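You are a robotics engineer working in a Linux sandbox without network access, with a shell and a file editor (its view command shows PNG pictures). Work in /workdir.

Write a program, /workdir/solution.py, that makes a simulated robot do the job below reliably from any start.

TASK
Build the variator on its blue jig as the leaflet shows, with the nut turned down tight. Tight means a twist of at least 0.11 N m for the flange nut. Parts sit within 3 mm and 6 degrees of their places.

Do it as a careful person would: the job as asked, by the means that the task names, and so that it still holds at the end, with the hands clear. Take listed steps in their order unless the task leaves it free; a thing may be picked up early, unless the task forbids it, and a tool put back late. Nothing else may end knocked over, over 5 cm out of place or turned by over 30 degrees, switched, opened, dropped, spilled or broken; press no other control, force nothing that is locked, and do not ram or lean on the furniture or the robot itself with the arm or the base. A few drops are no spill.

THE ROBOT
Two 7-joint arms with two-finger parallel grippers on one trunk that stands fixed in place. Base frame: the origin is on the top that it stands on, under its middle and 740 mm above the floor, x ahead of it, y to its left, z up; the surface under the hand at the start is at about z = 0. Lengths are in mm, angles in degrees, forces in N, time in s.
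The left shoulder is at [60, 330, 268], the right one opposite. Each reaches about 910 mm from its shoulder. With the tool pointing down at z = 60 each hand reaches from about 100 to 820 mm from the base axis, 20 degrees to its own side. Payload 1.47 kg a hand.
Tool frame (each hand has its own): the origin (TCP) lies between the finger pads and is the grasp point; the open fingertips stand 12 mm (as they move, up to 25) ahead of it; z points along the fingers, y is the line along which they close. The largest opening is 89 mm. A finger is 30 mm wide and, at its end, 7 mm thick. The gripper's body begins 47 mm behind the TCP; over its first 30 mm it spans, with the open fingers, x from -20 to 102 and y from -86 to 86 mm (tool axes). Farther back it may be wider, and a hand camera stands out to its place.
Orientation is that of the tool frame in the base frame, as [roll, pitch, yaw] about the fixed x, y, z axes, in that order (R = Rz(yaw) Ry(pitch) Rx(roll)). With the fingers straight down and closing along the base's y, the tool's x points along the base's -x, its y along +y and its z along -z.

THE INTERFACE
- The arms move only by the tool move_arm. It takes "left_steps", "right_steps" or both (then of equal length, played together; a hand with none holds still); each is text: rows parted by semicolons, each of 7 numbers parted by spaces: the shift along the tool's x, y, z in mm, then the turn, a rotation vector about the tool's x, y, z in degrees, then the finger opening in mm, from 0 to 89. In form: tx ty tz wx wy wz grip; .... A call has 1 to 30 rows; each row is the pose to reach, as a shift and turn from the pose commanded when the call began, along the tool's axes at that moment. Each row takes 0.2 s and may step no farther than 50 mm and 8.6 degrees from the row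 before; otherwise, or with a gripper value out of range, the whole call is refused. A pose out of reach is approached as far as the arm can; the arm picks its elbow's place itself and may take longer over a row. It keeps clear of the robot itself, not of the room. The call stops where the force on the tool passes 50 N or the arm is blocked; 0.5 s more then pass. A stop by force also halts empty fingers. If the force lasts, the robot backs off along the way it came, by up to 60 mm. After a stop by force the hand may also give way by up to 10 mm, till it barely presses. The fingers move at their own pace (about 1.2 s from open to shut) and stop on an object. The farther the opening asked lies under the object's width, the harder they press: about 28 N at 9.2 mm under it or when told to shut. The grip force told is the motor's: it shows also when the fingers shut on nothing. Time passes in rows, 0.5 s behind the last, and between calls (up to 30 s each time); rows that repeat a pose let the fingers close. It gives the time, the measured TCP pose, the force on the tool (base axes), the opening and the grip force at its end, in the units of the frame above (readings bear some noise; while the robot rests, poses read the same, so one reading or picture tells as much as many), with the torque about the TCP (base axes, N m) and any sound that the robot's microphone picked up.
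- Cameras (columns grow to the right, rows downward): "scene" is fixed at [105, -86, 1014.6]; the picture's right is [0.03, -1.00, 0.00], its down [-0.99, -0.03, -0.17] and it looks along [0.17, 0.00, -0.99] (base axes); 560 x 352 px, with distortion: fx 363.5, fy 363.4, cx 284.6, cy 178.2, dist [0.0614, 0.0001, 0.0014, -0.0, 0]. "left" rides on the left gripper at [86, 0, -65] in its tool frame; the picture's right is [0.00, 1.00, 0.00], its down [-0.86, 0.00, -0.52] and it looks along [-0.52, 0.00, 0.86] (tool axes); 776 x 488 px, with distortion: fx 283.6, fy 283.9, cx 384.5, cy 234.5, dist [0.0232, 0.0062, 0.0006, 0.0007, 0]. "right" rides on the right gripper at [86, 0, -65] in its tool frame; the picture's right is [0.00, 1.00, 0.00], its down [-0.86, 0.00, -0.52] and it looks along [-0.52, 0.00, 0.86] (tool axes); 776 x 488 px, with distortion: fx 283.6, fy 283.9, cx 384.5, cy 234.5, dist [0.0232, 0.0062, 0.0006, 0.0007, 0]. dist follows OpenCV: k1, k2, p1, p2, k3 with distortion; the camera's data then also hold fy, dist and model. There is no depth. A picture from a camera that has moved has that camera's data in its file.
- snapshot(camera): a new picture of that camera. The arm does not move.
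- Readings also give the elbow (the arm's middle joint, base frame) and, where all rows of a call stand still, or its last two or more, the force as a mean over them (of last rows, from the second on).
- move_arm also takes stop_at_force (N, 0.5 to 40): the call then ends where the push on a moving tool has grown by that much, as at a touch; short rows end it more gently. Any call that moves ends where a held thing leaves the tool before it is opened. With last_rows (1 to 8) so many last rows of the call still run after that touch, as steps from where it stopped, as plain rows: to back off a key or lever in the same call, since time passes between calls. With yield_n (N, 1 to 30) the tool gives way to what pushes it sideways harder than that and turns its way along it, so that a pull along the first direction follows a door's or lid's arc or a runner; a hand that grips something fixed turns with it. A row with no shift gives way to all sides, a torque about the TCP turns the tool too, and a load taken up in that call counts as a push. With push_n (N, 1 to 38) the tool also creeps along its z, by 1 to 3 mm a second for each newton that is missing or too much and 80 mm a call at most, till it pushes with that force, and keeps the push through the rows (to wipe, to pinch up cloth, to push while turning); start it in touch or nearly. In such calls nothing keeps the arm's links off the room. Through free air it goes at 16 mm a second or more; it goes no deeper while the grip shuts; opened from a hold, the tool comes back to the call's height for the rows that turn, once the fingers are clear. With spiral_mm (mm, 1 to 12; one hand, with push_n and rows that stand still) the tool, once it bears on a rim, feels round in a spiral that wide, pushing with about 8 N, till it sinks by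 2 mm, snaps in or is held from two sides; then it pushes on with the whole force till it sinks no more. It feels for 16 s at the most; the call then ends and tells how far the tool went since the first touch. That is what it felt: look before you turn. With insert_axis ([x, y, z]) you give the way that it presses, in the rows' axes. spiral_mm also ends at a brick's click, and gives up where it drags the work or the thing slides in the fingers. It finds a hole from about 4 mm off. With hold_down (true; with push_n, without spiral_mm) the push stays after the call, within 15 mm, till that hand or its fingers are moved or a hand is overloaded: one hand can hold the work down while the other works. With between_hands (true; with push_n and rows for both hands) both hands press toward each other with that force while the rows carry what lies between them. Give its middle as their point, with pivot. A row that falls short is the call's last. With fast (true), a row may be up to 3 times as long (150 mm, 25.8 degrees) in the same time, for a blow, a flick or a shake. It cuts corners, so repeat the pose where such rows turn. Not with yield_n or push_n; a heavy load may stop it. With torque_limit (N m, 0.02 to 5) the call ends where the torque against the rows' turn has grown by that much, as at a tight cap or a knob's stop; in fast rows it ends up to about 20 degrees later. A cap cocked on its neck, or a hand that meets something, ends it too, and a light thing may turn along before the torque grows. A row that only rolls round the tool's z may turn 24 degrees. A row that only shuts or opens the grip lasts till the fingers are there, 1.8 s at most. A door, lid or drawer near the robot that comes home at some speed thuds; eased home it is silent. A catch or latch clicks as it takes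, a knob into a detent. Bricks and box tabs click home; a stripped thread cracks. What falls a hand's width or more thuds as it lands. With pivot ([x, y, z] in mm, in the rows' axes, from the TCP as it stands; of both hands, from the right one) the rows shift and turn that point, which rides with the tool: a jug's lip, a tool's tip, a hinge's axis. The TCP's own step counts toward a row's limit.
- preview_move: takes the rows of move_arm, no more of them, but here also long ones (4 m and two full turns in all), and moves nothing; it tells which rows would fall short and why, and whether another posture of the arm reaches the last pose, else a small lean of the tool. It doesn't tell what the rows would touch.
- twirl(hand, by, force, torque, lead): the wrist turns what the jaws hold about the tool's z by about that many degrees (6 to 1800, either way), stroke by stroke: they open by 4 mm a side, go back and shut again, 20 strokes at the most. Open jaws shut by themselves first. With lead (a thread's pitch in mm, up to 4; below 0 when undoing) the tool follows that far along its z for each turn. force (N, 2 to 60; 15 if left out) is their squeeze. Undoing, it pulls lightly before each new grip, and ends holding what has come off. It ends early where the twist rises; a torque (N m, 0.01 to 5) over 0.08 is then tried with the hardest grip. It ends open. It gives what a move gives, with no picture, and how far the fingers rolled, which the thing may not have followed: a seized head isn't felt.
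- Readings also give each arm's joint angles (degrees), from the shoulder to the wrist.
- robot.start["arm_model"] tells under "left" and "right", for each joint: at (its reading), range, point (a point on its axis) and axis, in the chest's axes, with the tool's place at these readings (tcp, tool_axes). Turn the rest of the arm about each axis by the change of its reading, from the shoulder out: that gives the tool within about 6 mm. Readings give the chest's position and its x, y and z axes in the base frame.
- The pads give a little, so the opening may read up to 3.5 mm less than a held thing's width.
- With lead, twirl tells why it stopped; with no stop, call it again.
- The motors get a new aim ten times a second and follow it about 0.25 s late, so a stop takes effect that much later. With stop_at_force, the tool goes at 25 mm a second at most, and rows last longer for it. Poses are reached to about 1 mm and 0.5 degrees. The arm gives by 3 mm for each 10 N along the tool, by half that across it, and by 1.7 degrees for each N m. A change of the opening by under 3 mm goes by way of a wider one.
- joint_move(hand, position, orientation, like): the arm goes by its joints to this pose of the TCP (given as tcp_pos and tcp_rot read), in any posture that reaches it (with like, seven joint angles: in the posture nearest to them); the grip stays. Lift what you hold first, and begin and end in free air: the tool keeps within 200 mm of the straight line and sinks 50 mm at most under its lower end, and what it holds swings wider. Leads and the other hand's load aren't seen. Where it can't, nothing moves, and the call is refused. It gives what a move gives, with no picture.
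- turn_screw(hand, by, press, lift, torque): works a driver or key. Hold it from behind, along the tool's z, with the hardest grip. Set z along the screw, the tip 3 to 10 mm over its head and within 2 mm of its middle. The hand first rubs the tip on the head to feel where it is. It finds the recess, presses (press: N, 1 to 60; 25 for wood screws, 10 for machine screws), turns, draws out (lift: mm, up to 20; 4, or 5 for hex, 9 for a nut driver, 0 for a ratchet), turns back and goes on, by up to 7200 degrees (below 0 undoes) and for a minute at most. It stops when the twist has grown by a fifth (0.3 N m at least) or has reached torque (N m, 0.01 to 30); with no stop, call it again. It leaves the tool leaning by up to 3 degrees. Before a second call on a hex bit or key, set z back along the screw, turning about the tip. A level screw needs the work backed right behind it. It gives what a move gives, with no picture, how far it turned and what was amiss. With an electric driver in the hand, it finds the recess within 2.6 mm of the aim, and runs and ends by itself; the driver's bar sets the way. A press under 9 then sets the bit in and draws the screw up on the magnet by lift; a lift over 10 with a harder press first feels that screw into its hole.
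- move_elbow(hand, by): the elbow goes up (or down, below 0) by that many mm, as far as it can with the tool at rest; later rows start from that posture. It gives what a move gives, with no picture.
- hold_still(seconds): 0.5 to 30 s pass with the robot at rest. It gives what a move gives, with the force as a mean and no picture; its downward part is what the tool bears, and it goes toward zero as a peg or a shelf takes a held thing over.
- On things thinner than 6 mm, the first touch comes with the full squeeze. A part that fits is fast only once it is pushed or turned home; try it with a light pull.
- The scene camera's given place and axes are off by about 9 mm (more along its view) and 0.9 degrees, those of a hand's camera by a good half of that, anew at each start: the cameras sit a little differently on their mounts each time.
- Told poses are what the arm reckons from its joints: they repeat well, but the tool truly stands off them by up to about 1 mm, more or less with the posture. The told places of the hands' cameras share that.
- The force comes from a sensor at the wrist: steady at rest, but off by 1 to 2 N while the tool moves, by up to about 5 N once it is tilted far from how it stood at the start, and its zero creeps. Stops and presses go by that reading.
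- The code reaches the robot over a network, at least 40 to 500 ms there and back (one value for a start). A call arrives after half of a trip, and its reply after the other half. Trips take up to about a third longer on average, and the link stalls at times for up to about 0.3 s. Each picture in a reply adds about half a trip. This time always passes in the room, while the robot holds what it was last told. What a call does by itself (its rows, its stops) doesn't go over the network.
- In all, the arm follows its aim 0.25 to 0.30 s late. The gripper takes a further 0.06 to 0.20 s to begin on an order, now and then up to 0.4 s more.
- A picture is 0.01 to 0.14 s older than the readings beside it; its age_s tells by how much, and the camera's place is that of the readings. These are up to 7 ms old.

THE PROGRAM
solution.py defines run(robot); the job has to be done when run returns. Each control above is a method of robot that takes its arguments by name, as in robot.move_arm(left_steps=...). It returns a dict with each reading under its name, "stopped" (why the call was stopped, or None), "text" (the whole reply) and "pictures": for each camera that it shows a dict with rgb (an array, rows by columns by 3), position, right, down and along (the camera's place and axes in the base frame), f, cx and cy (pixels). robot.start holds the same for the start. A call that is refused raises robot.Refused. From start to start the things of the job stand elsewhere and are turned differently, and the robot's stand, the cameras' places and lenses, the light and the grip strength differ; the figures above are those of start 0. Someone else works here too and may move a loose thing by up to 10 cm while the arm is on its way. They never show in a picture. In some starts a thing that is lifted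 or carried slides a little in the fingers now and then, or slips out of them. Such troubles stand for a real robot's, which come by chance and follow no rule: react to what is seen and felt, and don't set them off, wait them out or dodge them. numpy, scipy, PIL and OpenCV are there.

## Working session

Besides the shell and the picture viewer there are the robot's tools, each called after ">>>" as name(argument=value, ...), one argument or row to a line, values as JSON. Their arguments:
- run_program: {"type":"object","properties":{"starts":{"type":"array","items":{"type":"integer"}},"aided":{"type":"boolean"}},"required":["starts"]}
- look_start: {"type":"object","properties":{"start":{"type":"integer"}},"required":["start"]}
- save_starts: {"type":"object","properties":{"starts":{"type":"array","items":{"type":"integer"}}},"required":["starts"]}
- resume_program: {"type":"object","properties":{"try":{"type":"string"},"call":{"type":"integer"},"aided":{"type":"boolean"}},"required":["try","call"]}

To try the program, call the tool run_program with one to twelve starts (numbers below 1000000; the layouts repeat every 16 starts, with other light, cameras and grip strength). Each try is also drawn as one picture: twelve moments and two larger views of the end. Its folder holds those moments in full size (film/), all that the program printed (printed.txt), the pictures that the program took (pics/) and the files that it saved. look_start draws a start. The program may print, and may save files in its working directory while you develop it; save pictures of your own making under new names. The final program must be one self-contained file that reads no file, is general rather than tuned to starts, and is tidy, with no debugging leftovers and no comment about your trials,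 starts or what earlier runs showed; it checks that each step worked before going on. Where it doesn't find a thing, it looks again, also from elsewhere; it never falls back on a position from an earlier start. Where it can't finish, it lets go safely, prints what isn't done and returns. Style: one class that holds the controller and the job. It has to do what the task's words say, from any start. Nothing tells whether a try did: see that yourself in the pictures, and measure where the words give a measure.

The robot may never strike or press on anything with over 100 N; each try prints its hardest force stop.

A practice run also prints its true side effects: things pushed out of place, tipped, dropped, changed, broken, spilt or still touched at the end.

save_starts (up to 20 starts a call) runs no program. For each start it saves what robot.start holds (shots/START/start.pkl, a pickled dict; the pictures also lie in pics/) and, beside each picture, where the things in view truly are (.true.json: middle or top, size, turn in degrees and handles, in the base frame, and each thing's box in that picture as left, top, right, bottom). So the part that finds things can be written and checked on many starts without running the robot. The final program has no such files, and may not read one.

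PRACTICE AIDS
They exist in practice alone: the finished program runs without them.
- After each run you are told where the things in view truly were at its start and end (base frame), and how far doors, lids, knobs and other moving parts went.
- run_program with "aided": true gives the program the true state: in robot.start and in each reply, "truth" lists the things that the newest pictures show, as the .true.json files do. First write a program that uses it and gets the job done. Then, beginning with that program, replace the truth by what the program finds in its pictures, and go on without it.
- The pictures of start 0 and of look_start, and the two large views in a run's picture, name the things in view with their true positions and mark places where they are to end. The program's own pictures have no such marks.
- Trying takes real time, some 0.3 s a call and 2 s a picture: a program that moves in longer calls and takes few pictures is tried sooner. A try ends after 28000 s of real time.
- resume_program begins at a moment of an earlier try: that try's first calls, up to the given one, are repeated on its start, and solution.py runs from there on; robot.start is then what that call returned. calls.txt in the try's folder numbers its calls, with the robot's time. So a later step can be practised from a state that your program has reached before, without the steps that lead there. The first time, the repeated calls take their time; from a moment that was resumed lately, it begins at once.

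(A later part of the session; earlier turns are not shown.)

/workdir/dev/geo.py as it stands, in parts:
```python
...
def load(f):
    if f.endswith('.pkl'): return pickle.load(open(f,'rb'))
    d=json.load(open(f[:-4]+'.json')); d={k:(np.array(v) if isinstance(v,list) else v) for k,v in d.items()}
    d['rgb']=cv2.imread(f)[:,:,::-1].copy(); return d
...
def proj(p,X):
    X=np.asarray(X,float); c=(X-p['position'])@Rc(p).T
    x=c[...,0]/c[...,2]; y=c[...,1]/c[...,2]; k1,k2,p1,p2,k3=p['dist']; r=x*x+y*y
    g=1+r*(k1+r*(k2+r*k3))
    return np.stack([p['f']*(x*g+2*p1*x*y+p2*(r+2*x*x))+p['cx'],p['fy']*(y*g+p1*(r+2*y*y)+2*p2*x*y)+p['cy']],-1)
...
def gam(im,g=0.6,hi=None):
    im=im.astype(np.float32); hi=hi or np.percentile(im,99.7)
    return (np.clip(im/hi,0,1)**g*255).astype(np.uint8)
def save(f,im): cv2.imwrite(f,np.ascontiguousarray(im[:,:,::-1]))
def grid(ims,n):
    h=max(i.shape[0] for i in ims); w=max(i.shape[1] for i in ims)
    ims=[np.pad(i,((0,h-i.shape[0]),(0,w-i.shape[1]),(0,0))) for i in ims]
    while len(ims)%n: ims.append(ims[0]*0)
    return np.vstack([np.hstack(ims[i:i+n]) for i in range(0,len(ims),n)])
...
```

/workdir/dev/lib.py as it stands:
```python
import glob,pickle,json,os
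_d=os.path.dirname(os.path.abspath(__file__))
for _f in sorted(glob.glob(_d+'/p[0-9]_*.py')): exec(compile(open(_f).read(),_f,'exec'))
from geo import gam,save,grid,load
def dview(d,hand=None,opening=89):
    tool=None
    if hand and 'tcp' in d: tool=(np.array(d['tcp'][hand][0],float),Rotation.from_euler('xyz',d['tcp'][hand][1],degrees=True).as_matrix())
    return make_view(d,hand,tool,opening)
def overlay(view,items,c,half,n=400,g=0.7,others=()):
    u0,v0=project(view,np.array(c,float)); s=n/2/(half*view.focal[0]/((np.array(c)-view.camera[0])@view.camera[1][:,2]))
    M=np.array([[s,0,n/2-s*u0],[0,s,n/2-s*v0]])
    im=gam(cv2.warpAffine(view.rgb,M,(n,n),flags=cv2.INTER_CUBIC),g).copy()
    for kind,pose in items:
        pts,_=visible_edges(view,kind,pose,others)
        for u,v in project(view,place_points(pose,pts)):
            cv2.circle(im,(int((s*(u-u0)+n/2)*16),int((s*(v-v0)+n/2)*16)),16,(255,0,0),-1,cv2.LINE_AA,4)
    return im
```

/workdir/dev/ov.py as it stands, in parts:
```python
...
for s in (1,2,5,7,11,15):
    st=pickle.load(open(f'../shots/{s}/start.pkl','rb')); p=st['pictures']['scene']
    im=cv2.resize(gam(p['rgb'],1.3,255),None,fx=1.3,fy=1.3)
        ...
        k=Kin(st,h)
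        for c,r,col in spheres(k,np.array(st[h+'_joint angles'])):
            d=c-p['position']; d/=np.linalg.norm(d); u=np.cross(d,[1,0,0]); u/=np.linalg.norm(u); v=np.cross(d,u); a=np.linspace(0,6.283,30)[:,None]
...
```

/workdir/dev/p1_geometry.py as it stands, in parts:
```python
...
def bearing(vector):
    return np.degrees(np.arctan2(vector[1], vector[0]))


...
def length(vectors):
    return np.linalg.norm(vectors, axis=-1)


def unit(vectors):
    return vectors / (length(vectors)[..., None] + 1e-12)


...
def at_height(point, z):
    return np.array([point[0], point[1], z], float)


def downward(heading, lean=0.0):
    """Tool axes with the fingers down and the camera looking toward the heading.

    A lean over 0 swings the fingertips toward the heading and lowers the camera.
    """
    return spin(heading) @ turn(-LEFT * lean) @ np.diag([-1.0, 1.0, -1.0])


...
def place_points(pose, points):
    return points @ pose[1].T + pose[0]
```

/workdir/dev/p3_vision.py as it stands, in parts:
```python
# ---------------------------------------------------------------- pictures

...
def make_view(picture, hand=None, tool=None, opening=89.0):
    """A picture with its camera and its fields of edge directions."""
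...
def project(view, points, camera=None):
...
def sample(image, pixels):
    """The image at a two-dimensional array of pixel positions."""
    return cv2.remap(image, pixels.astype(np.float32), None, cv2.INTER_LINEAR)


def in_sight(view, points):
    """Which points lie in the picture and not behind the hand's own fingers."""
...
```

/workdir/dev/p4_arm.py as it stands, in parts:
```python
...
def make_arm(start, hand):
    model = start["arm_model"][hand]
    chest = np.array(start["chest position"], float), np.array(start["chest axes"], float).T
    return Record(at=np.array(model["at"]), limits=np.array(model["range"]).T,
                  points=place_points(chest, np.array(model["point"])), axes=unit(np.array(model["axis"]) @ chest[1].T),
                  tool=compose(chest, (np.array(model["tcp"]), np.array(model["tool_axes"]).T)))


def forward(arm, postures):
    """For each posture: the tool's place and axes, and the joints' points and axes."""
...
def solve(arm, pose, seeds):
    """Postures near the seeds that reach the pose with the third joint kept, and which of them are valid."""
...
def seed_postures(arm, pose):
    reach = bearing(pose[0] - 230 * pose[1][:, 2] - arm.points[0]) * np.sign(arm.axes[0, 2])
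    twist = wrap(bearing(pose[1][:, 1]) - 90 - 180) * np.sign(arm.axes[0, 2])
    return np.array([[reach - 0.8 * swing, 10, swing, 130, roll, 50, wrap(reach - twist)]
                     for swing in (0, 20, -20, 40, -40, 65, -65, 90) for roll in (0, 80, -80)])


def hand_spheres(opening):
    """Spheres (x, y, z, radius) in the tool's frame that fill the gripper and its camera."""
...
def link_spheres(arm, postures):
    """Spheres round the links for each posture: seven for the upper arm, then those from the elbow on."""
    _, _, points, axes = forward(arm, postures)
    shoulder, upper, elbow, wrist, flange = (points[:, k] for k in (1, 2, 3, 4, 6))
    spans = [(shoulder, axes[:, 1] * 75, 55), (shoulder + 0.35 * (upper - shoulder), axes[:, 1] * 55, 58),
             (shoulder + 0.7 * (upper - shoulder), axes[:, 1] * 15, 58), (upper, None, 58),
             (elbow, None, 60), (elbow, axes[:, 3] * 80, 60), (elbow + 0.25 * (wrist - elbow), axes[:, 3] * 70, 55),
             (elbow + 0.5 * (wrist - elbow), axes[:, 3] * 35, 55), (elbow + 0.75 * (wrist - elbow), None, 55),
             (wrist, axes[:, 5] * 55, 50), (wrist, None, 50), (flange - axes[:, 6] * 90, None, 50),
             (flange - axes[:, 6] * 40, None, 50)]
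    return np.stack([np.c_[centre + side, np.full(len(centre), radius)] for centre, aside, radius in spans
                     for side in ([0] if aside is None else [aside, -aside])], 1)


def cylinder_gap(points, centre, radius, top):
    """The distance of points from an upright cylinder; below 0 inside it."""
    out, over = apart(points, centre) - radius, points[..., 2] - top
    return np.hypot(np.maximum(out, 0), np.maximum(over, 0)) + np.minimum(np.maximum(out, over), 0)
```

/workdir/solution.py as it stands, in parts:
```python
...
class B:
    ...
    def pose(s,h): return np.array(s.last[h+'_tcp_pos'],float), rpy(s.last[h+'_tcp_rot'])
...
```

View /workdir/dev/a.png

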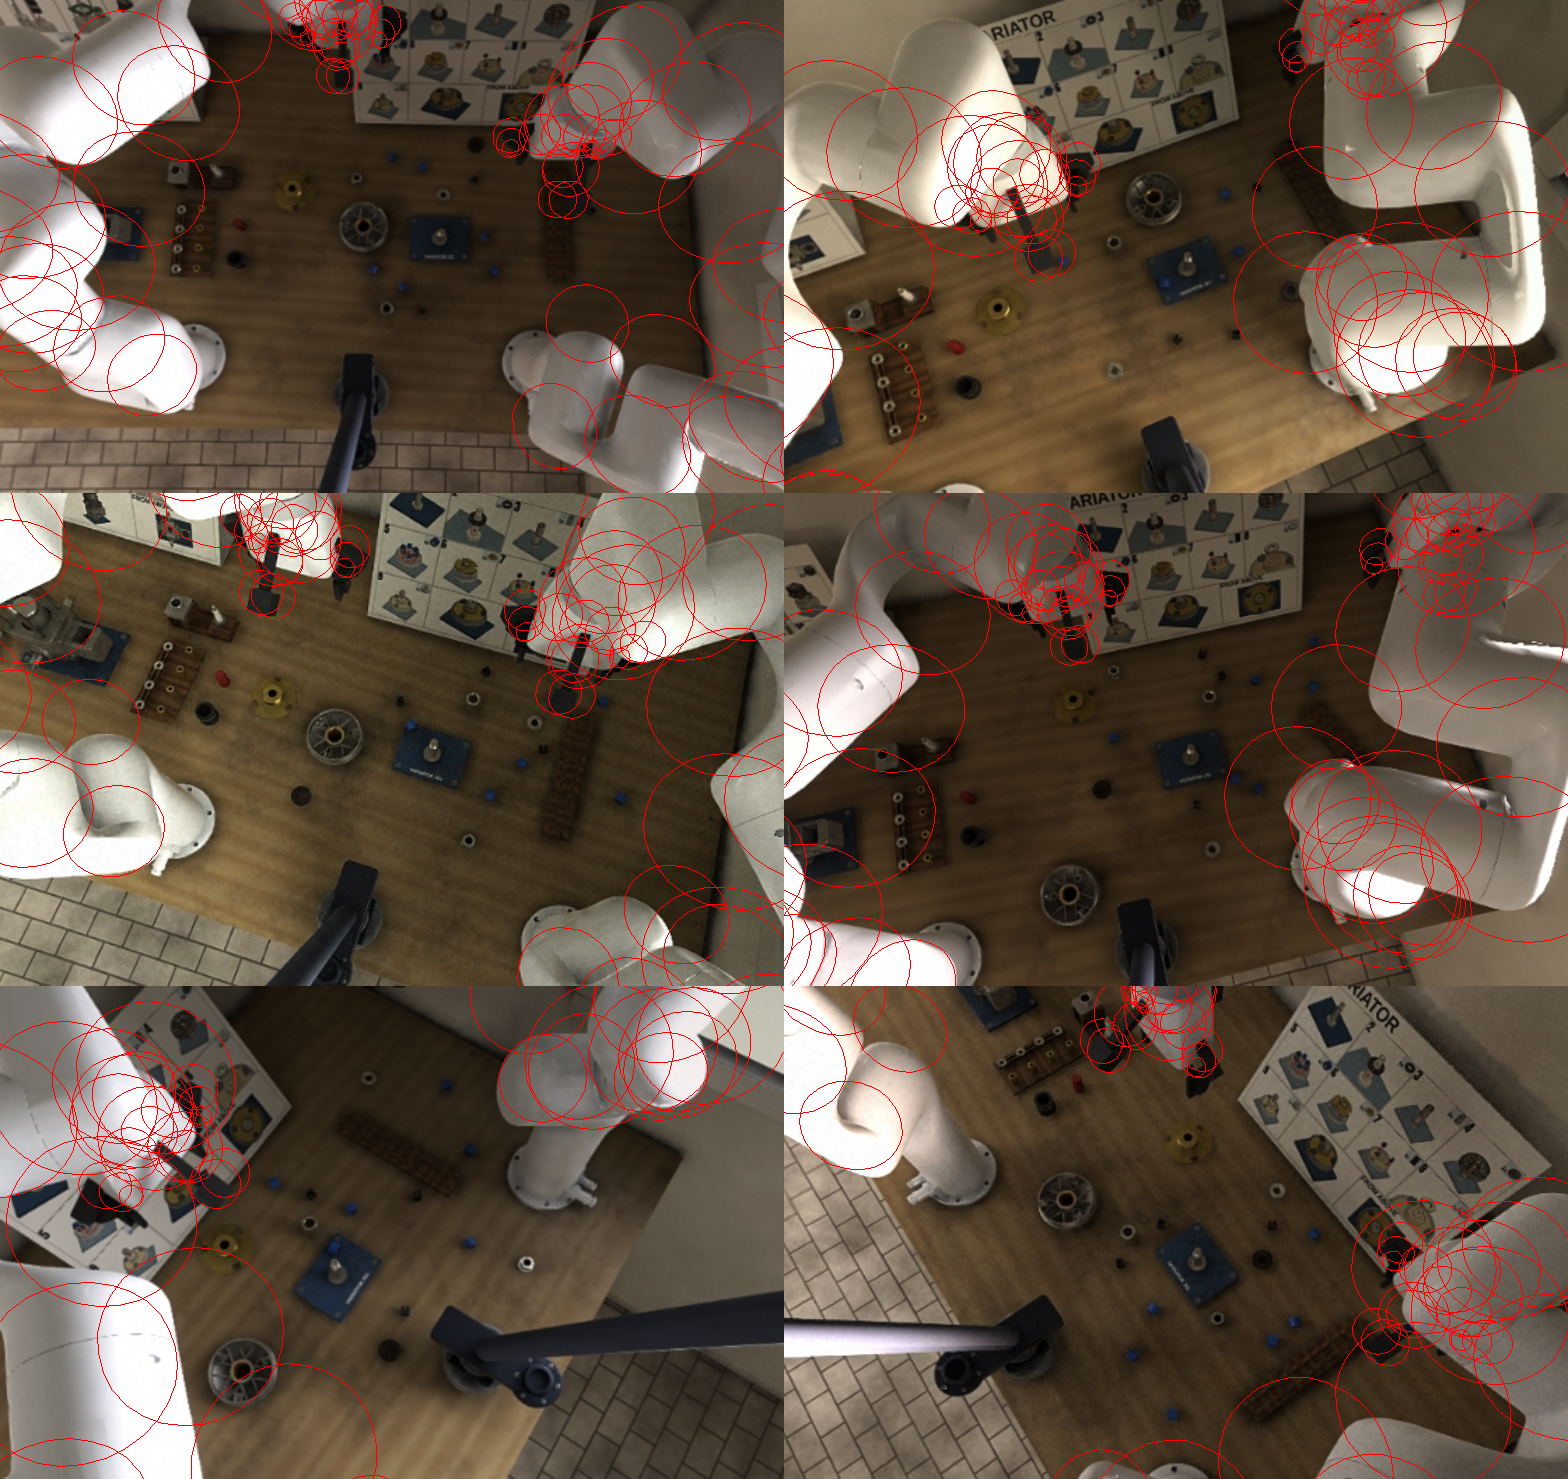

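```bash
cd /workdir/dev; cat > t2.py <<'E'
from lib import *
from geo import proj
ims=[]
np.set_printoptions(suppress=True,precision=0,linewidth=150)
for s in (1,5):
    st=pickle.load(open(f'../shots/{s}/start.pkl','rb')); p=st['pictures']['scene']
    im=cv2.resize(gam(p['rgb'],1.3,255),None,fx=2,fy=2); im=np.pad(im,((0,0),(0,300),(0,0))).copy()
    for h in ('right',):
        arm=make_arm(st,h); q=np.array([st[h+'_joint angles']]); print(q,st[h+'_elbow'])
        t,R,P,A=forward(arm,q); print(P[0]); print(A[0]*100)
        for i,(*c,r) in enumerate(link_spheres(arm,q)[0]):
            c=np.array(c); d=unit(c-p['position']); u=unit(np.cross(d,[1,0,0])); v=np.cross(d,u); a=np.linspace(0,6.283,30)[:,None]
            cv2.polylines(im,[(proj(p,c+r*(np.cos(a)*u+np.sin(a)*v))*2).astype(np.int32)],True,(255,0,0),1)
            cv2.putText(im,str(i),tuple((proj(p,c)*2).astype(int).tolist()),0,.6,(0,0,255),2)
    ims.append(im)
save('a.png',grid(ims,1))
E
python t2.py
```

```text
[[-66. -30.  44. 127.  21.  76. 150.]] [47.1, -213.0, 541.1]
[[  60. -330.  268.]
 [  60. -330.  268.]
 [   1. -198.  523.]
 [  47. -213.  541.]
 [ 363. -367.  530.]
 [ 363. -367.  530.]
 [ 428. -405.  433.]]
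[[   0.    0.  100.]
 [  91.   41.    0.]
 [ -20.   45.   87.]
 [  40.   85.  -35.]
 [  84.  -49.  -24.]
 [  51.   86.    0.]
 [  -0.    0. -100.]]
[[-66. -22.  36. 121.  13.  77. 145.]] [61.0, -252.9, 556.2]
[[  60. -330.  268.]
 [  60. -330.  268.]
 [  16. -230.  540.]
 [  61. -253.  556.]
 [ 358. -441.  553.]
 [ 358. -441.  553.]
 [ 420. -484.  456.]]
[[   0.    0.  100.]
 [  92.   40.    0.]
 [ -15.   34.   93.]
 [  52.   83.  -22.]
 [  80.  -56.  -22.]
 [  58.   82.    0.]
 [   0.   -0. -100.]]
```

View /workdir/dev/a.png

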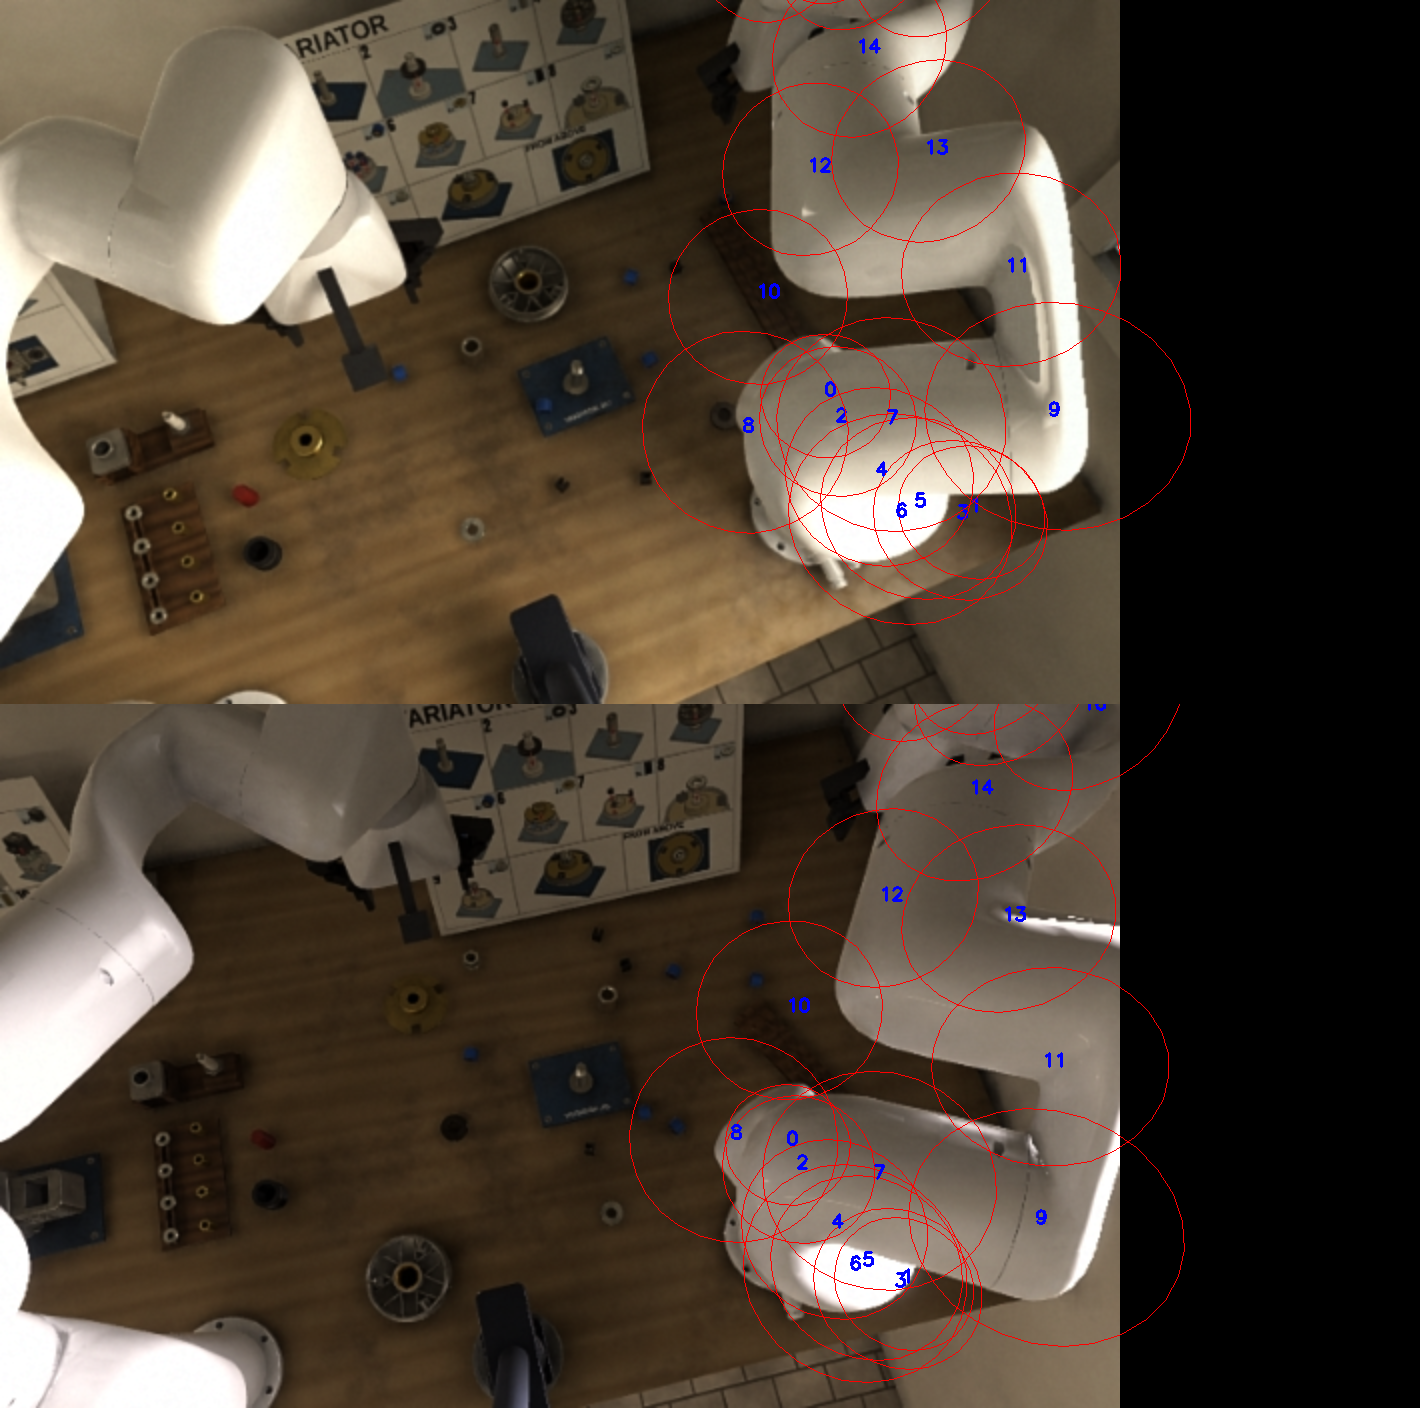

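```bash
cd /workdir/dev; python - <<'E'
s=open('p4_arm.py').read()
s=s.replace("(elbow, axes[:, 3] * 80, 60), (elbow + 0.25 * (wrist - elbow), axes[:, 3] * 70, 55),\n             (elbow + 0.5 * (wrist - elbow), axes[:, 3] * 35, 55), (elbow + 0.75 * (wrist - elbow), None, 55),",
"(elbow, axes[:, 3] * 70, 60), (elbow + 0.22 * (wrist - elbow), axes[:, 3] * 70, 55),\n             (elbow + 0.42 * (wrist - elbow), axes[:, 3] * 62, 55), (elbow + 0.68 * (wrist - elbow), None, 58),")
open('p4_arm.py','w').write(s)
E
cat > c1.py <<'E'
class Builder:
    def __init__(self, robot):
        self.robot, self.reading = robot, robot.start
        self.arms = {hand: make_arm(robot.start, hand) for hand in HANDS}
        self.aim = {hand: self.tool(hand) for hand in HANDS}
        self.grip = {hand: 89.0 for hand in HANDS}
        self.wall, self.leaflet = -475.0, (485.0, -1000.0, 1000.0)
        self.jig=None

    def tool(self, hand):
        angles = self.reading[hand + "_tcp_rot"]
        return np.array(self.reading[hand + "_tcp_pos"], float), Rotation.from_euler("xyz", angles, True).as_matrix()

    def joints(self, hand):
        return np.array(self.reading[hand + "_joint angles"], float)

    def room_gap(self, spheres):
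        points, radii = spheres[..., :3], spheres[..., 3]
        x, y, z = np.moveaxis(points, -1, 0)
        front, right, left = self.leaflet
        leaflet = np.maximum.reduce([(front - x) * 0.866 + z * 0.5, right - y, y - left, z - 270])
        gaps = [y - self.wall, leaflet, cylinder_gap(points, (0, 0), 55, 115), cylinder_gap(points, (-30, 0), 25, 1200), z-100]
        return np.minimum.reduce(gaps) - radii

    def arm_gap(self, hand, postures):
        arm, other = self.arms[hand], HANDS[hand == "right"]
        tcp, axes, _, _ = forward(arm, postures)
        own = hand_spheres(self.grip[hand]); own=own[own[:,3]>4]
        own = np.dstack([own[:, :3] @ axes.transpose(0, 2, 1) + tcp[:, None], np.tile(own[:, 3], (len(tcp), 1))])
        spheres = np.hstack([link_spheres(arm, postures), own])
        idle = hand_spheres(self.grip[other]); idle=idle[idle[:,3]>10]
        idle[:, :3] = place_points(self.tool(other), idle[:, :3])
        idle = np.vstack([link_spheres(self.arms[other], self.joints(other)[None])[0], idle])
        between = length(spheres[:, :, None, :3] - idle[:, :3]) - spheres[:, :, None, 3] - idle[:, 3]
        column = cylinder_gap(spheres[:, 14:, :3], arm.points[0], 50, 320) - spheres[:, 14:, 3]
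        return np.minimum.reduce([self.room_gap(spheres).min(1), between.min((1, 2)) + 30, column.min(1)])

    def travel(self,hand,pose,swing=None):
        arm=self.arms[hand]; now=self.joints(hand)
        q,ok=solve(arm,pose,np.vstack([seed_postures(arm,pose)])); q=q[ok]
        if swing is not None: q=q[abs(q[:,2]-swing)<1]
        if not len(q): print('unreachable',hand,pose[0]); return False
        gap=self.arm_gap(hand,q); cost=0.3*abs(q[:,2])+0.1*abs(q-now)[:,:6].sum(1)+np.maximum(0,25-gap)
        for k in np.argsort(cost):
            if gap[k]<0: continue
            g=self.arm_gap(hand,np.linspace(now,q[k],16))
            if g.min()<min(0,g[0]-3): continue
            try: self.reading=self.robot.joint_move(hand=hand,position=pose[0].tolist(),orientation=Rotation.from_matrix(pose[1]).as_euler('xyz',True).tolist(),like=q[k].tolist())
            except self.robot.Refused as e: print('REFUSED',hand,q[k].round(),e); continue
            if self.reading['stopped']: print(self.reading['stopped'])
            if abs(self.joints(hand)-q[k]).max()>4: print('posture',q[k].round(),self.joints(hand))
            self.swing=q[k][2]
            return True
        print('blocked',hand,pose[0],gap.round()); return False
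    def look(self,hand,name):
        r=self.robot.snapshot(camera=hand); p=r['pictures'][hand]
        d=dict(p); d['tcp']={h:(self.reading[h+'_tcp_pos'],self.reading[h+'_tcp_rot']) for h in HANDS}; d['truth']=r.get('truth'); d['hand']=hand
        d['joints']=self.joints(hand)
        pickle.dump(d,open(name+'.pkl','wb'))
        return make_view(p,hand,self.tool(hand))
    def eye(self,x,y,heading,z=300,lean=-15):
        R=downward(heading,lean); return np.array([x,y,z])-R@[86,0,-65.],R
def rough_jig(views):
    X,Y=np.meshgrid(np.arange(150,450,2.),np.arange(-300,150,2.),indexing='ij'); P=np.dstack([X,Y,8+0*X]); best=[]
    for v in views:
        o=sample(v.rgb,project(v,P)).astype(np.float32); b=((o[...,2]>o[...,0]*1.15)&in_sight(v,P)).astype(np.float32)
        m=cv2.blur(b,(60,45)); i=np.unravel_index(m.argmax(),m.shape); best.append((m[i],P[i]))
    return max(best,key=lambda b:b[0])
import pickle
def run(robot):
    b=Builder(robot)
    park={'left':(np.array([330,400,330.]),downward(180)),'right':(np.array([400,-340,380.]),downward(180))}
    if not b.travel('left',park['left']): b.travel('right',park['right']); b.travel('left',park['left'])
    V=[]
    for hand,L in (('right',((330,-390,90),(420,-200,180),(210,-150,180),(330,-150,90))),('left',((330,220,-90),(420,60,180),(210,80,180),(330,20,-90)))):
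        for i,(x,y,h) in enumerate(L):
            if b.travel(hand,b.eye(x,y,h)): V.append(b.look(hand,'%s%d'%(hand,i)))
        f,jig=rough_jig(V); print(f,jig)
        reach=bearing(jig-b.arms[hand].points[0]); swing=None
        for i,a in enumerate((-120,0,120)):
            if b.travel(hand,(at_height(jig,135),downward(reach+180+a)),swing): swing=b.swing; b.look(hand,'%scal%d'%(hand,i))
        b.travel(hand,park[hand])
    print('t',b.reading['t'])
E
cat p[1-4]_*.py c1.py > ../solution.py
cat > fake.py <<'E'
# kinematic dry run without the simulator
import sys,pickle,numpy as np
src=open('/workdir/solution.py').read(); G={}; exec(src,G)
class R:
    class Refused(Exception): pass
    def __init__(s,n): s.start=pickle.load(open(f'/workdir/shots/{n}/start.pkl','rb')); s.r=dict(s.start); s.r['stopped']=None
    def joint_move(s,hand,position,orientation,like):
        s.r=dict(s.r); s.r[hand+'_tcp_pos']=position; s.r[hand+'_tcp_rot']=orientation; s.r[hand+'_joint angles']=like
        if V: print('  ',hand,np.round(position),np.round(like))
        return s.r
G['Builder'].look=lambda s,h,n:None
for n in range(16):
    V=n==1
    G['rough_jig']=lambda v:(1,np.array([(300,-144,8),(250,5,8)][n%2],float))
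    print(n); G['run'](R(n))
E
python fake.py
```

```text
0
blocked right [ 143.75361687 -150.          214.95638341] [-178. -178. -178. -151. -151. -151. -170. -170. -170.  -53.  -53.  -53.]
1 [ 300. -144.    8.]
1 [ 300. -144.    8.]
t 0.0
1
   left [330. 400. 330.] [-15. -39.   0. 134.   0.  85. -15.]
   right [ 330. -324.  215.] [-34. -51.  40. 153.  16.  70.  79.]
   right [ 354. -200.  215.] [-16. -52.  40. 156.  32.  57.  -0.]
blocked right [ 143.75361687 -150.          214.95638341] [-178. -178. -178. -151. -151. -151. -170. -170. -170.  -53.  -53.  -53.]
   right [330. -84. 215.] [ 48. -10.   0. 129. -10.  73. 142.]
1 [250.   5.   8.]
   right [250.   5. 135.] [ 60.  -8.   0. 143.  -0.  46. 120.]
   right [250.   5. 135.] [ 60.  -8.   0. 143.  -0.  46.   0.]
   right [250.   5. 135.] [  60.   -8.    0.  143.   -0.   46. -120.]
   right [ 400. -340.  380.] [ -2. -26.   0. 117.   0.  89.  -2.]
   left [330. 154. 215.] [ 41. -20.   0. 138. -12.  72. 136.]
   left [354.  60. 215.] [ 47. -20.   0. 142. -15.  48.  57.]
   left [144.  80. 215.] [ 84. -45.   0. 158. -16.  67.  90.]
   left [330. -46. 215.] [ 58.   9.   0. 106.  -8.  77. 151.]
1 [250.   5.   8.]
   left [250.   5. 135.] [  60.  -10.    0.  144.    0.   46. -120.]
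   left [250.   5. 135.] [ 60. -10.   0. 144.   0.  46.  -0.]
   left [250.   5. 135.] [ 60. -10.   0. 144.   0.  46. 120.]
   left [330. 400. 330.] [-15. -39.   0. 134.   0.  85. -15.]
t 0.0
2
blocked right [ 143.75361687 -150.          214.95638341] [-178. -178. -178. -151. -151. -151. -170. -170. -170.  -53.  -53.  -53.]
1 [ 300. -144.    8.]
1 [ 300. -144.    8.]
t 0.0
3
blocked right [ 143.75361687 -150.          214.95638341] [-178. -178. -178. -151. -151. -151. -170. -170. -170.  -53.  -53.  -53.]
1 [250.   5.   8.]
1 [250.   5.   8.]
t 0.0
4
blocked right [ 143.75361687 -150.          214.95638341] [-178. -178. -178. -151. -151. -151. -170. -170. -170.  -53.  -53.  -53.]
1 [ 300. -144.    8.]
1 [ 300. -144.    8.]
t 0.0
5
blocked right [ 143.75361687 -150.          214.95638341] [-178. -178. -178. -151. -151. -151. -170. -170. -170.  -53.  -53.  -53.]
1 [250.   5.   8.]
1 [250.   5.   8.]
t 0.0
6
blocked right [ 143.75361687 -150.          214.95638341] [-178. -178. -178. -151. -151. -151. -170. -170. -170.  -53.  -53.  -53.]
1 [ 300. -144.    8.]
1 [ 300. -144.    8.]
t 0.0
7
blocked right [ 143.75361687 -150.          214.95638341] [-178. -178. -178. -151. -151. -151. -170. -170. -170.  -53.  -53.  -53.]
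1 [250.   5.   8.]
1 [250.   5.   8.]
t 0.0
8
blocked right [ 143.75361687 -150.          214.95638341] [-178. -178. -178. -151. -151. -151. -170. -170. -170.  -53.  -53.  -53.]
1 [ 300. -144.    8.]
1 [ 300. -144.    8.]
t 0.0
9
blocked right [ 143.75361687 -150.          214.95638341] [-178. -178. -178. -151. -151. -151. -170. -170. -170.  -53.  -53.  -53.]
1 [250.   5.   8.]
1 [250.   5.   8.]
t 0.0
10
blocked right [ 330.         -323.75361687  214.95638341] [ -15.  -15.  -15.   16.   16.   16.  -85.  -85.  -85.   28.   28.   28.
 -163. -163. -163.]
blocked right [ 353.75361687 -200.          214.95638341] [ -47.  -47.  -47.   16.   16.   16. -106. -106. -106.   18.   18.   18.
 -166. -166. -166.]
blocked right [ 143.75361687 -150.          214.95638341] [-178. -178. -178. -151. -151. -151. -170. -170. -170.  -53.  -53.  -53.]
1 [ 300. -144.    8.]
1 [ 300. -144.    8.]
t 0.0
11
blocked right [ 143.75361687 -150.          214.95638341] [-178. -178. -178. -151. -151. -151. -170. -170. -170.  -54.  -54.  -54.]
1 [250.   5.   8.]
1 [250.   5.   8.]
t 0.0
12
blocked right [ 143.75361687 -150.          214.95638341] [-178. -178. -178. -151. -151. -151. -170. -170. -170.  -52.  -52.  -52.]
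1 [ 300. -144.    8.]
1 [ 300. -144.    8.]
t 0.0
13
blocked right [ 143.75361687 -150.          214.95638341] [-178. -178. -178. -151. -151. -151. -170. -170. -170.  -53.  -53.  -53.]
1 [250.   5.   8.]
1 [250.   5.   8.]
t 0.0
14
blocked right [ 143.75361687 -150.          214.95638341] [-178. -178. -178. -151. -151. -151. -170. -170. -170.  -52.  -52.  -52.]
1 [ 300. -144.    8.]
1 [ 300. -144.    8.]
t 0.0
15
blocked right [ 143.75361687 -150.          214.95638341] [-178. -178. -178. -151. -151. -151. -170. -170. -170.  -53.  -53.  -53.]
1 [250.   5.   8.]
1 [250.   5.   8.]
t 0.0
```

```bash
cd /workdir/dev; python - <<'E'
s=open('c1.py').read()
old=s[s.index("        for k in np.argsort(cost):"):s.index("    def look(")]
new='''        for k in np.argsort(cost):
            if gap[k]<0: continue
            route=self.route(hand,q[k])
            if route is None: continue
            try:
                for r in route:
                    t,R,_,_=forward(arm,r[None])
                    self.reading=self.robot.joint_move(hand=hand,position=t[0].tolist(),orientation=Rotation.from_matrix(R[0]).as_euler('xyz',True).tolist(),like=r.tolist())
                    if self.reading['stopped']: print(self.reading['stopped'])
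                    if abs(self.joints(hand)-r).max()>4: print('posture',r.round(),self.joints(hand))
            except self.robot.Refused as e: print('REFUSED',hand,q[k].round(),e); continue
            self.swing=q[k][2]
            return True
        print('blocked',hand,pose[0],gap.round()); return False
    def route(self,hand,goal):
        now=self.joints(hand); floor=min(0,self.arm_gap(hand,now[None])[0]-3)
        def free(a,b): return self.arm_gap(hand,np.linspace(a,b,3+int(abs(a-b).max()/8))).min()>=floor
        if free(now,goal): return [goal]
        rng=np.random.default_rng(0)
        via=now+rng.random((300,7))*(goal-now)+rng.normal(size=(300,7))*rng.random((300,1))*[30,20,40,20,10,10,10]
        lim=self.arms[hand].limits; via=np.clip(via,lim[0]+5,lim[1]-5)
        via=via[self.arm_gap(hand,via)>=floor]
        for v in sorted(via,key=lambda v:length(v-now)+length(v-goal)):
            if free(now,v) and free(v,goal): print('via',now.round(),v.round(),goal.round()); return [v,goal]
'''
s=s.replace(old,new).replace("(210,-150,180)","(270,-120,180)").replace("(210,80,180)","(260,100,180)").replace("(420,-200,180)","(430,-220,180)")
open('c1.py','w').write(s)
E
cat p[1-4]_*.py c1.py > ../solution.py; time python fake.py | grep -v '^1 \[\|^t '
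```

```text
0
blocked right [ 203.75361687 -120.          214.95638341] [-127. -127. -127.  -89.  -89.  -89. -154. -154. -154.  -12.  -12.  -12.
 -139. -139. -139.]
via [  2. -43.  20. 158.  11.  49.  13.] [ 37. -17.  10. 135.   0.  73. 113.] [ 48. -10.   0. 129. -10.  73. 142.]
1
   left [330. 400. 330.] [-15. -39.   0. 134.   0.  85. -15.]
   right [ 330. -324.  215.] [-34. -51.  40. 153.  16.  70.  79.]
   right [ 364. -220.  215.] [-21. -52.  40. 156.  34.  57.  -5.]
blocked right [ 203.75361687 -120.          214.95638341] [-127. -127. -127.  -89.  -89.  -89. -154. -154. -154.  -12.  -12.  -12.
 -140. -140. -140.]
   right [330. -84. 215.] [ 48. -10.   0. 129. -10.  73. 142.]
   right [250.   5. 135.] [ 60.  -8.   0. 143.  -0.  46. 120.]
   right [250.   5. 135.] [ 60.  -8.   0. 143.  -0.  46.   0.]
   right [250.   5. 135.] [  60.   -8.    0.  143.   -0.   46. -120.]
   right [ 400. -340.  380.] [ -2. -26.   0. 117.   0.  89.  -2.]
   left [330. 154. 215.] [ 41. -20.   0. 138. -12.  72. 136.]
   left [354.  60. 215.] [ 47. -20.   0. 142. -15.  48.  57.]
   left [194. 100. 215.] [ 71. -48.   0. 160. -16.  64.  77.]
   left [330. -46. 215.] [ 58.   9.   0. 106.  -8.  77. 151.]
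   left [250.   5. 135.] [  60.  -10.    0.  144.    0.   46. -120.]
   left [250.   5. 135.] [ 60. -10.   0. 144.   0.  46.  -0.]
   left [250.   5. 135.] [ 60. -10.   0. 144.   0.  46. 120.]
   left [330. 400. 330.] [-15. -39.   0. 134.   0.  85. -15.]
2
blocked right [ 203.75361687 -120.          214.95638341] [-126. -126. -126.  -89.  -89.  -89. -154. -154. -154.  -11.  -11.  -11.
 -140. -140. -140.]
via [  2. -43.  20. 158.  11.  49.  13.] [ 37. -17.  10. 135.   0.  73. 112.] [ 48. -10.   0. 129. -10.  73. 142.]
3
blocked right [ 203.75361687 -120.          214.95638341] [-126. -126. -126.  -89.  -89.  -89. -154. -154. -154.  -12.  -12.  -12.
 -139. -139. -139.]
via [  2. -43.  20. 158.  11.  49.  13.] [ 37. -17.  10. 135.   0.  73. 112.] [ 48. -10.   0. 129. -10.  73. 142.]
4
blocked right [ 203.75361687 -120.          214.95638341] [-126. -126. -126.  -89.  -89.  -89. -154. -154. -154.  -11.  -11.  -11.
 -140. -140. -140.]
via [  2. -43.  20. 158.  11.  49.  13.] [ 37. -17.  10. 135.   0.  73. 112.] [ 48. -10.   0. 129. -10.  73. 142.]
5
blocked right [ 203.75361687 -120.          214.95638341] [-126. -126. -126.  -89.  -89.  -89. -154. -154. -154.  -11.  -11.  -11.
 -140. -140. -140.]
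6
blocked right [ 203.75361687 -120.          214.95638341] [-126. -126. -126.  -89.  -89.  -89. -154. -154. -154.  -11.  -11.  -11.
 -140. -140. -140.]
7
blocked right [ 203.75361687 -120.          214.95638341] [-126. -126. -126.  -89.  -89.  -89. -154. -154. -154.  -11.  -11.  -11.
 -139. -139. -139.]
8
blocked right [ 203.75361687 -120.          214.95638341] [-126. -126. -126.  -89.  -89.  -89. -154. -154. -154.  -11.  -11.  -11.
 -139. -139. -139.]
via [  2. -43.  20. 158.  11.  49.  12.] [ 37. -17.  10. 135.   0.  72. 112.] [ 48. -10.   0. 129. -10.  73. 142.]
9
blocked right [ 203.75361687 -120.          214.95638341] [-126. -126. -126.  -89.  -89.  -89. -154. -154. -154.  -11.  -11.  -11.
 -140. -140. -140.]
via [  2. -43.  20. 158.  11.  49.  13.] [ 37. -17.  10. 135.   0.  73. 112.] [ 48. -10.   0. 129. -10.  73. 142.]
10
via [  60.  -21.  -33.  123.  -12.   75. -148.] [ 27. -25. -11. 142. -10.  74. -44.] [-10. -41.  20. 153.  -2.  68.  96.]
blocked right [ 203.75361687 -120.          214.95638341] [-126. -126. -126.  -89.  -89.  -89. -154. -154. -154.  -11.  -11.  -11.
 -139. -139. -139.]
via [  2. -43.  20. 158.  11.  49.  12.] [ 37. -17.  10. 135.   0.  73. 112.] [ 48. -10.   0. 129. -10.  73. 142.]
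11
blocked right [ 203.75361687 -120.          214.95638341] [-127. -127. -127.  -89.  -89.  -89. -154. -154. -154.  -12.  -12.  -12.
 -139. -139. -139.]
via [  2. -43.  20. 158.  11.  49.  13.] [ 37. -17.  10. 135.   0.  72. 113.] [ 48. -10.   0. 129. -10.  73. 143.]
12
blocked right [ 203.75361687 -120.          214.95638341] [-126. -126. -126.  -89.  -89.  -89. -154. -154. -154.  -11.  -11.  -11.
 -139. -139. -139.]
13
blocked right [ 203.75361687 -120.          214.95638341] [-126. -126. -126.  -89.  -89.  -89. -154. -154. -154.  -11.  -11.  -11.
 -139. -139. -139.]
via [  2. -43.  20. 158.  11.  49.  12.] [ 37. -17.  10. 135.   0.  73. 112.] [ 48. -10.   0. 129. -10.  73. 142.]
14
blocked right [ 203.75361687 -120.          214.95638341] [-126. -126. -126.  -89.  -89.  -89. -154. -154. -154.  -11.  -11.  -11.
 -140. -140. -140.]
via [  2. -43.  20. 158.  11.  49.  13.] [ 37. -17.  10. 135.   0.  73. 112.] [ 48. -10.   0. 129. -10.  73. 142.]
15
blocked right [ 203.75361687 -120.          214.95638341] [-126. -126. -126.  -89.  -89.  -89. -154. -154. -154.  -11.  -11.  -11.
 -140. -140. -140.]
real	0m4.892s
user	0m4.937s
sys	0m0.119s
```

```bash
cd /workdir/dev; sed -i 's/(430,-220,180),(270,-120,180),(330,-150,90)/(430,-220,180),(330,-150,90),(170,-170,-10)/; s/(420,60,180),(260,100,180),(330,20,-90)/(430,100,180),(330,20,-90),(170,120,10)/' c1.py; cat p[1-4]_*.py c1.py > ../solution.py; time python fake.py | grep -v '^1 \[\|^t '
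```

```text
0
via [  2. -43.  20. 158.  11.  49.  13.] [ 37. -17.  10. 135.   0.  73. 113.] [ 48. -10.   0. 129. -10.  73. 142.]
via [ 48. -10.   0. 129. -10.  73. 142.] [ 19. -18.  11. 139.   6.  83.  -5.] [   6.  -42.   20.  151.   21.   83. -155.]
1
   left [330. 400. 330.] [-15. -39.   0. 134.   0.  85. -15.]
   right [ 330. -324.  215.] [-34. -51.  40. 153.  16.  70.  79.]
   right [ 364. -220.  215.] [-21. -52.  40. 156.  34.  57.  -5.]
   right [330. -84. 215.] [ 48. -10.   0. 129. -10.  73. 142.]
via [ 48. -10.   0. 129. -10.  73. 142.] [ 19. -18.  11. 139.   6.  83.  -5.] [   6.  -42.   20.  151.   21.   83. -155.]
   right [ 282. -185.  195.] [ 19. -18.  11. 139.   6.  83.  -5.]
   right [ 235. -182.  215.] [   6.  -42.   20.  151.   21.   83. -155.]
via [   6.  -42.   20.  151.   21.   83. -155.] [ 47. -15.  10. 143.  10.  45.  58.] [ 60.  -8.   0. 143.  -0.  46. 120.]
   right [263.  13. 181.] [ 47. -15.  10. 143.  10.  45.  58.]
   right [250.   5. 135.] [ 60.  -8.   0. 143.  -0.  46. 120.]
   right [250.   5. 135.] [ 60.  -8.   0. 143.  -0.  46.   0.]
   right [250.   5. 135.] [  60.   -8.    0.  143.   -0.   46. -120.]
   right [ 400. -340.  380.] [ -2. -26.   0. 117.   0.  89.  -2.]
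   left [330. 154. 215.] [ 41. -20.   0. 138. -12.  72. 136.]
   left [364. 100. 215.] [ 42. -24.   0. 146. -14.  48.  50.]
   left [330. -46. 215.] [ 58.   9.   0. 106.  -8.  77. 151.]
   left [235. 132. 215.] [  39.  -33.    0.  148.   12.   75. -135.]
   left [250.   5. 135.] [  60.  -10.    0.  144.    0.   46. -120.]
   left [250.   5. 135.] [ 60. -10.   0. 144.   0.  46.  -0.]
   left [250.   5. 135.] [ 60. -10.   0. 144.   0.  46. 120.]
   left [330. 400. 330.] [-15. -39.   0. 134.   0.  85. -15.]
2
via [  2. -43.  20. 158.  11.  49.  13.] [ 37. -17.  10. 135.   0.  73. 112.] [ 48. -10.   0. 129. -10.  73. 142.]
via [ 48. -10.   0. 129. -10.  73. 142.] [ 19. -18.  11. 139.   6.  83.  -5.] [   6.  -42.   20.  151.   21.   83. -155.]
3
via [  2. -43.  20. 158.  11.  49.  13.] [ 37. -17.  10. 135.   0.  73. 112.] [ 48. -10.   0. 129. -10.  73. 142.]
via [ 48. -10.   0. 129. -10.  73. 142.] [ 19. -18.  11. 139.   6.  83.  -5.] [   6.  -42.   20.  151.   21.   83. -155.]
via [   6.  -42.   20.  151.   21.   83. -155.] [ 47. -15.  10. 143.  10.  45.  58.] [ 60.  -8.   0. 143.  -0.  46. 120.]
4
via [  2. -43.  20. 158.  11.  49.  13.] [ 37. -17.  10. 135.   0.  73. 112.] [ 48. -10.   0. 129. -10.  73. 142.]
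via [ 48. -10.   0. 129. -10.  73. 142.] [ 19. -18.  11. 139.   6.  83.  -5.] [   6.  -42.   20.  151.   21.   83. -155.]
5
via [ 48. -10.   0. 129. -10.  73. 142.] [ 19. -18.  11. 139.   6.  83.  -5.] [   6.  -42.   20.  151.   21.   83. -155.]
via [   6.  -42.   20.  151.   21.   83. -155.] [ 47. -15.  10. 143.  10.  45.  58.] [ 60.  -8.   0. 143.   0.  46. 120.]
6
via [ 48. -10.   0. 129. -10.  73. 142.] [ 19. -18.  11. 139.   6.  83.  -5.] [   6.  -42.   20.  151.   21.   83. -155.]
7
via [ 48. -10.   0. 129. -10.  73. 142.] [ 19. -18.  11. 139.   6.  83.  -5.] [   6.  -42.   20.  151.   21.   83. -155.]
via [   6.  -42.   20.  151.   21.   83. -155.] [ 47. -15.  10. 143.  10.  45.  58.] [ 60.  -8.   0. 143.   0.  46. 120.]
8
via [  2. -43.  20. 158.  11.  49.  12.] [ 37. -17.  10. 135.   0.  72. 112.] [ 48. -10.   0. 129. -10.  73. 142.]
via [ 48. -10.   0. 129. -10.  73. 142.] [ 19. -18.  11. 139.   6.  83.  -5.] [   6.  -42.   20.  151.   21.   83. -155.]
9
via [  2. -43.  20. 158.  11.  49.  13.] [ 37. -17.  10. 135.   0.  73. 112.] [ 48. -10.   0. 129. -10.  73. 142.]
via [ 48. -10.   0. 129. -10.  73. 142.] [ 19. -18.  11. 139.   6.  83.  -5.] [   6.  -42.   20.  151.   21.   83. -155.]
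via [   6.  -42.   20.  151.   21.   83. -155.] [ 47. -15.  10. 143.  10.  45.  58.] [ 60.  -8.   0. 143.  -0.  46. 120.]
10
via [  60.  -21.  -33.  123.  -12.   75. -148.] [ 27. -25. -11. 142. -10.  74. -44.] [-10. -41.  20. 153.  -2.  68.  96.]
via [  2. -43.  20. 158.  11.  49.  12.] [ 37. -17.  10. 135.   0.  73. 112.] [ 48. -10.   0. 129. -10.  73. 142.]
via [ 48. -10.   0. 129. -10.  73. 142.] [ 19. -18.  11. 139.   6.  83.  -5.] [   6.  -42.   20.  151.   21.   83. -155.]
11
via [  2. -43.  20. 158.  11.  49.  13.] [ 37. -17.  10. 135.   0.  72. 113.] [ 48. -10.   0. 129. -10.  73. 143.]
via [ 48. -10.   0. 129. -10.  73. 143.] [ 19. -18.  11. 139.   6.  83.  -5.] [   6.  -42.   20.  151.   21.   83. -155.]
via [   6.  -42.   20.  151.   21.   83. -155.] [ 47. -15.  10. 143.  10.  45.  58.] [ 60.  -8.   0. 143.   0.  46. 120.]
12
via [ 48. -10.   0. 129. -10.  73. 142.] [ 19. -18.  11. 139.   6.  83.  -5.] [   6.  -42.   20.  151.   21.   83. -155.]
13
via [  2. -43.  20. 158.  11.  49.  12.] [ 37. -17.  10. 135.   0.  73. 112.] [ 48. -10.   0. 129. -10.  73. 142.]
via [ 48. -10.   0. 129. -10.  73. 142.] [ 19. -18.  11. 139.   6.  83.  -5.] [   6.  -42.   20.  151.   21.   83. -155.]
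via [   6.  -42.   20.  151.   21.   83. -155.] [ 47. -15.  10. 143.  10.  45.  58.] [ 60.  -8.   0. 143.   0.  46. 120.]
14
via [  2. -43.  20. 158.  11.  49.  13.] [ 37. -17.  10. 135.   0.  73. 112.] [ 48. -10.   0. 129. -10.  73. 142.]
via [ 48. -10.   0. 129. -10.  73. 142.] [ 19. -18.  11. 139.   6.  83.  -5.] [   6.  -42.   20.  151.   21.   83. -155.]
15
via [ 48. -10.   0. 129. -10.  73. 142.] [ 19. -18.  11. 139.   6.  83.  -5.] [   6.  -42.   20.  151.   21.   83. -155.]
via [   6.  -42.   20.  151.   21.   83. -155.] [ 47. -15.  10. 143.  10.  45.  58.] [ 60.  -8.   0. 143.  -0.  46. 120.]
real	0m5.616s
user	0m5.586s
sys	0m0.215s
```

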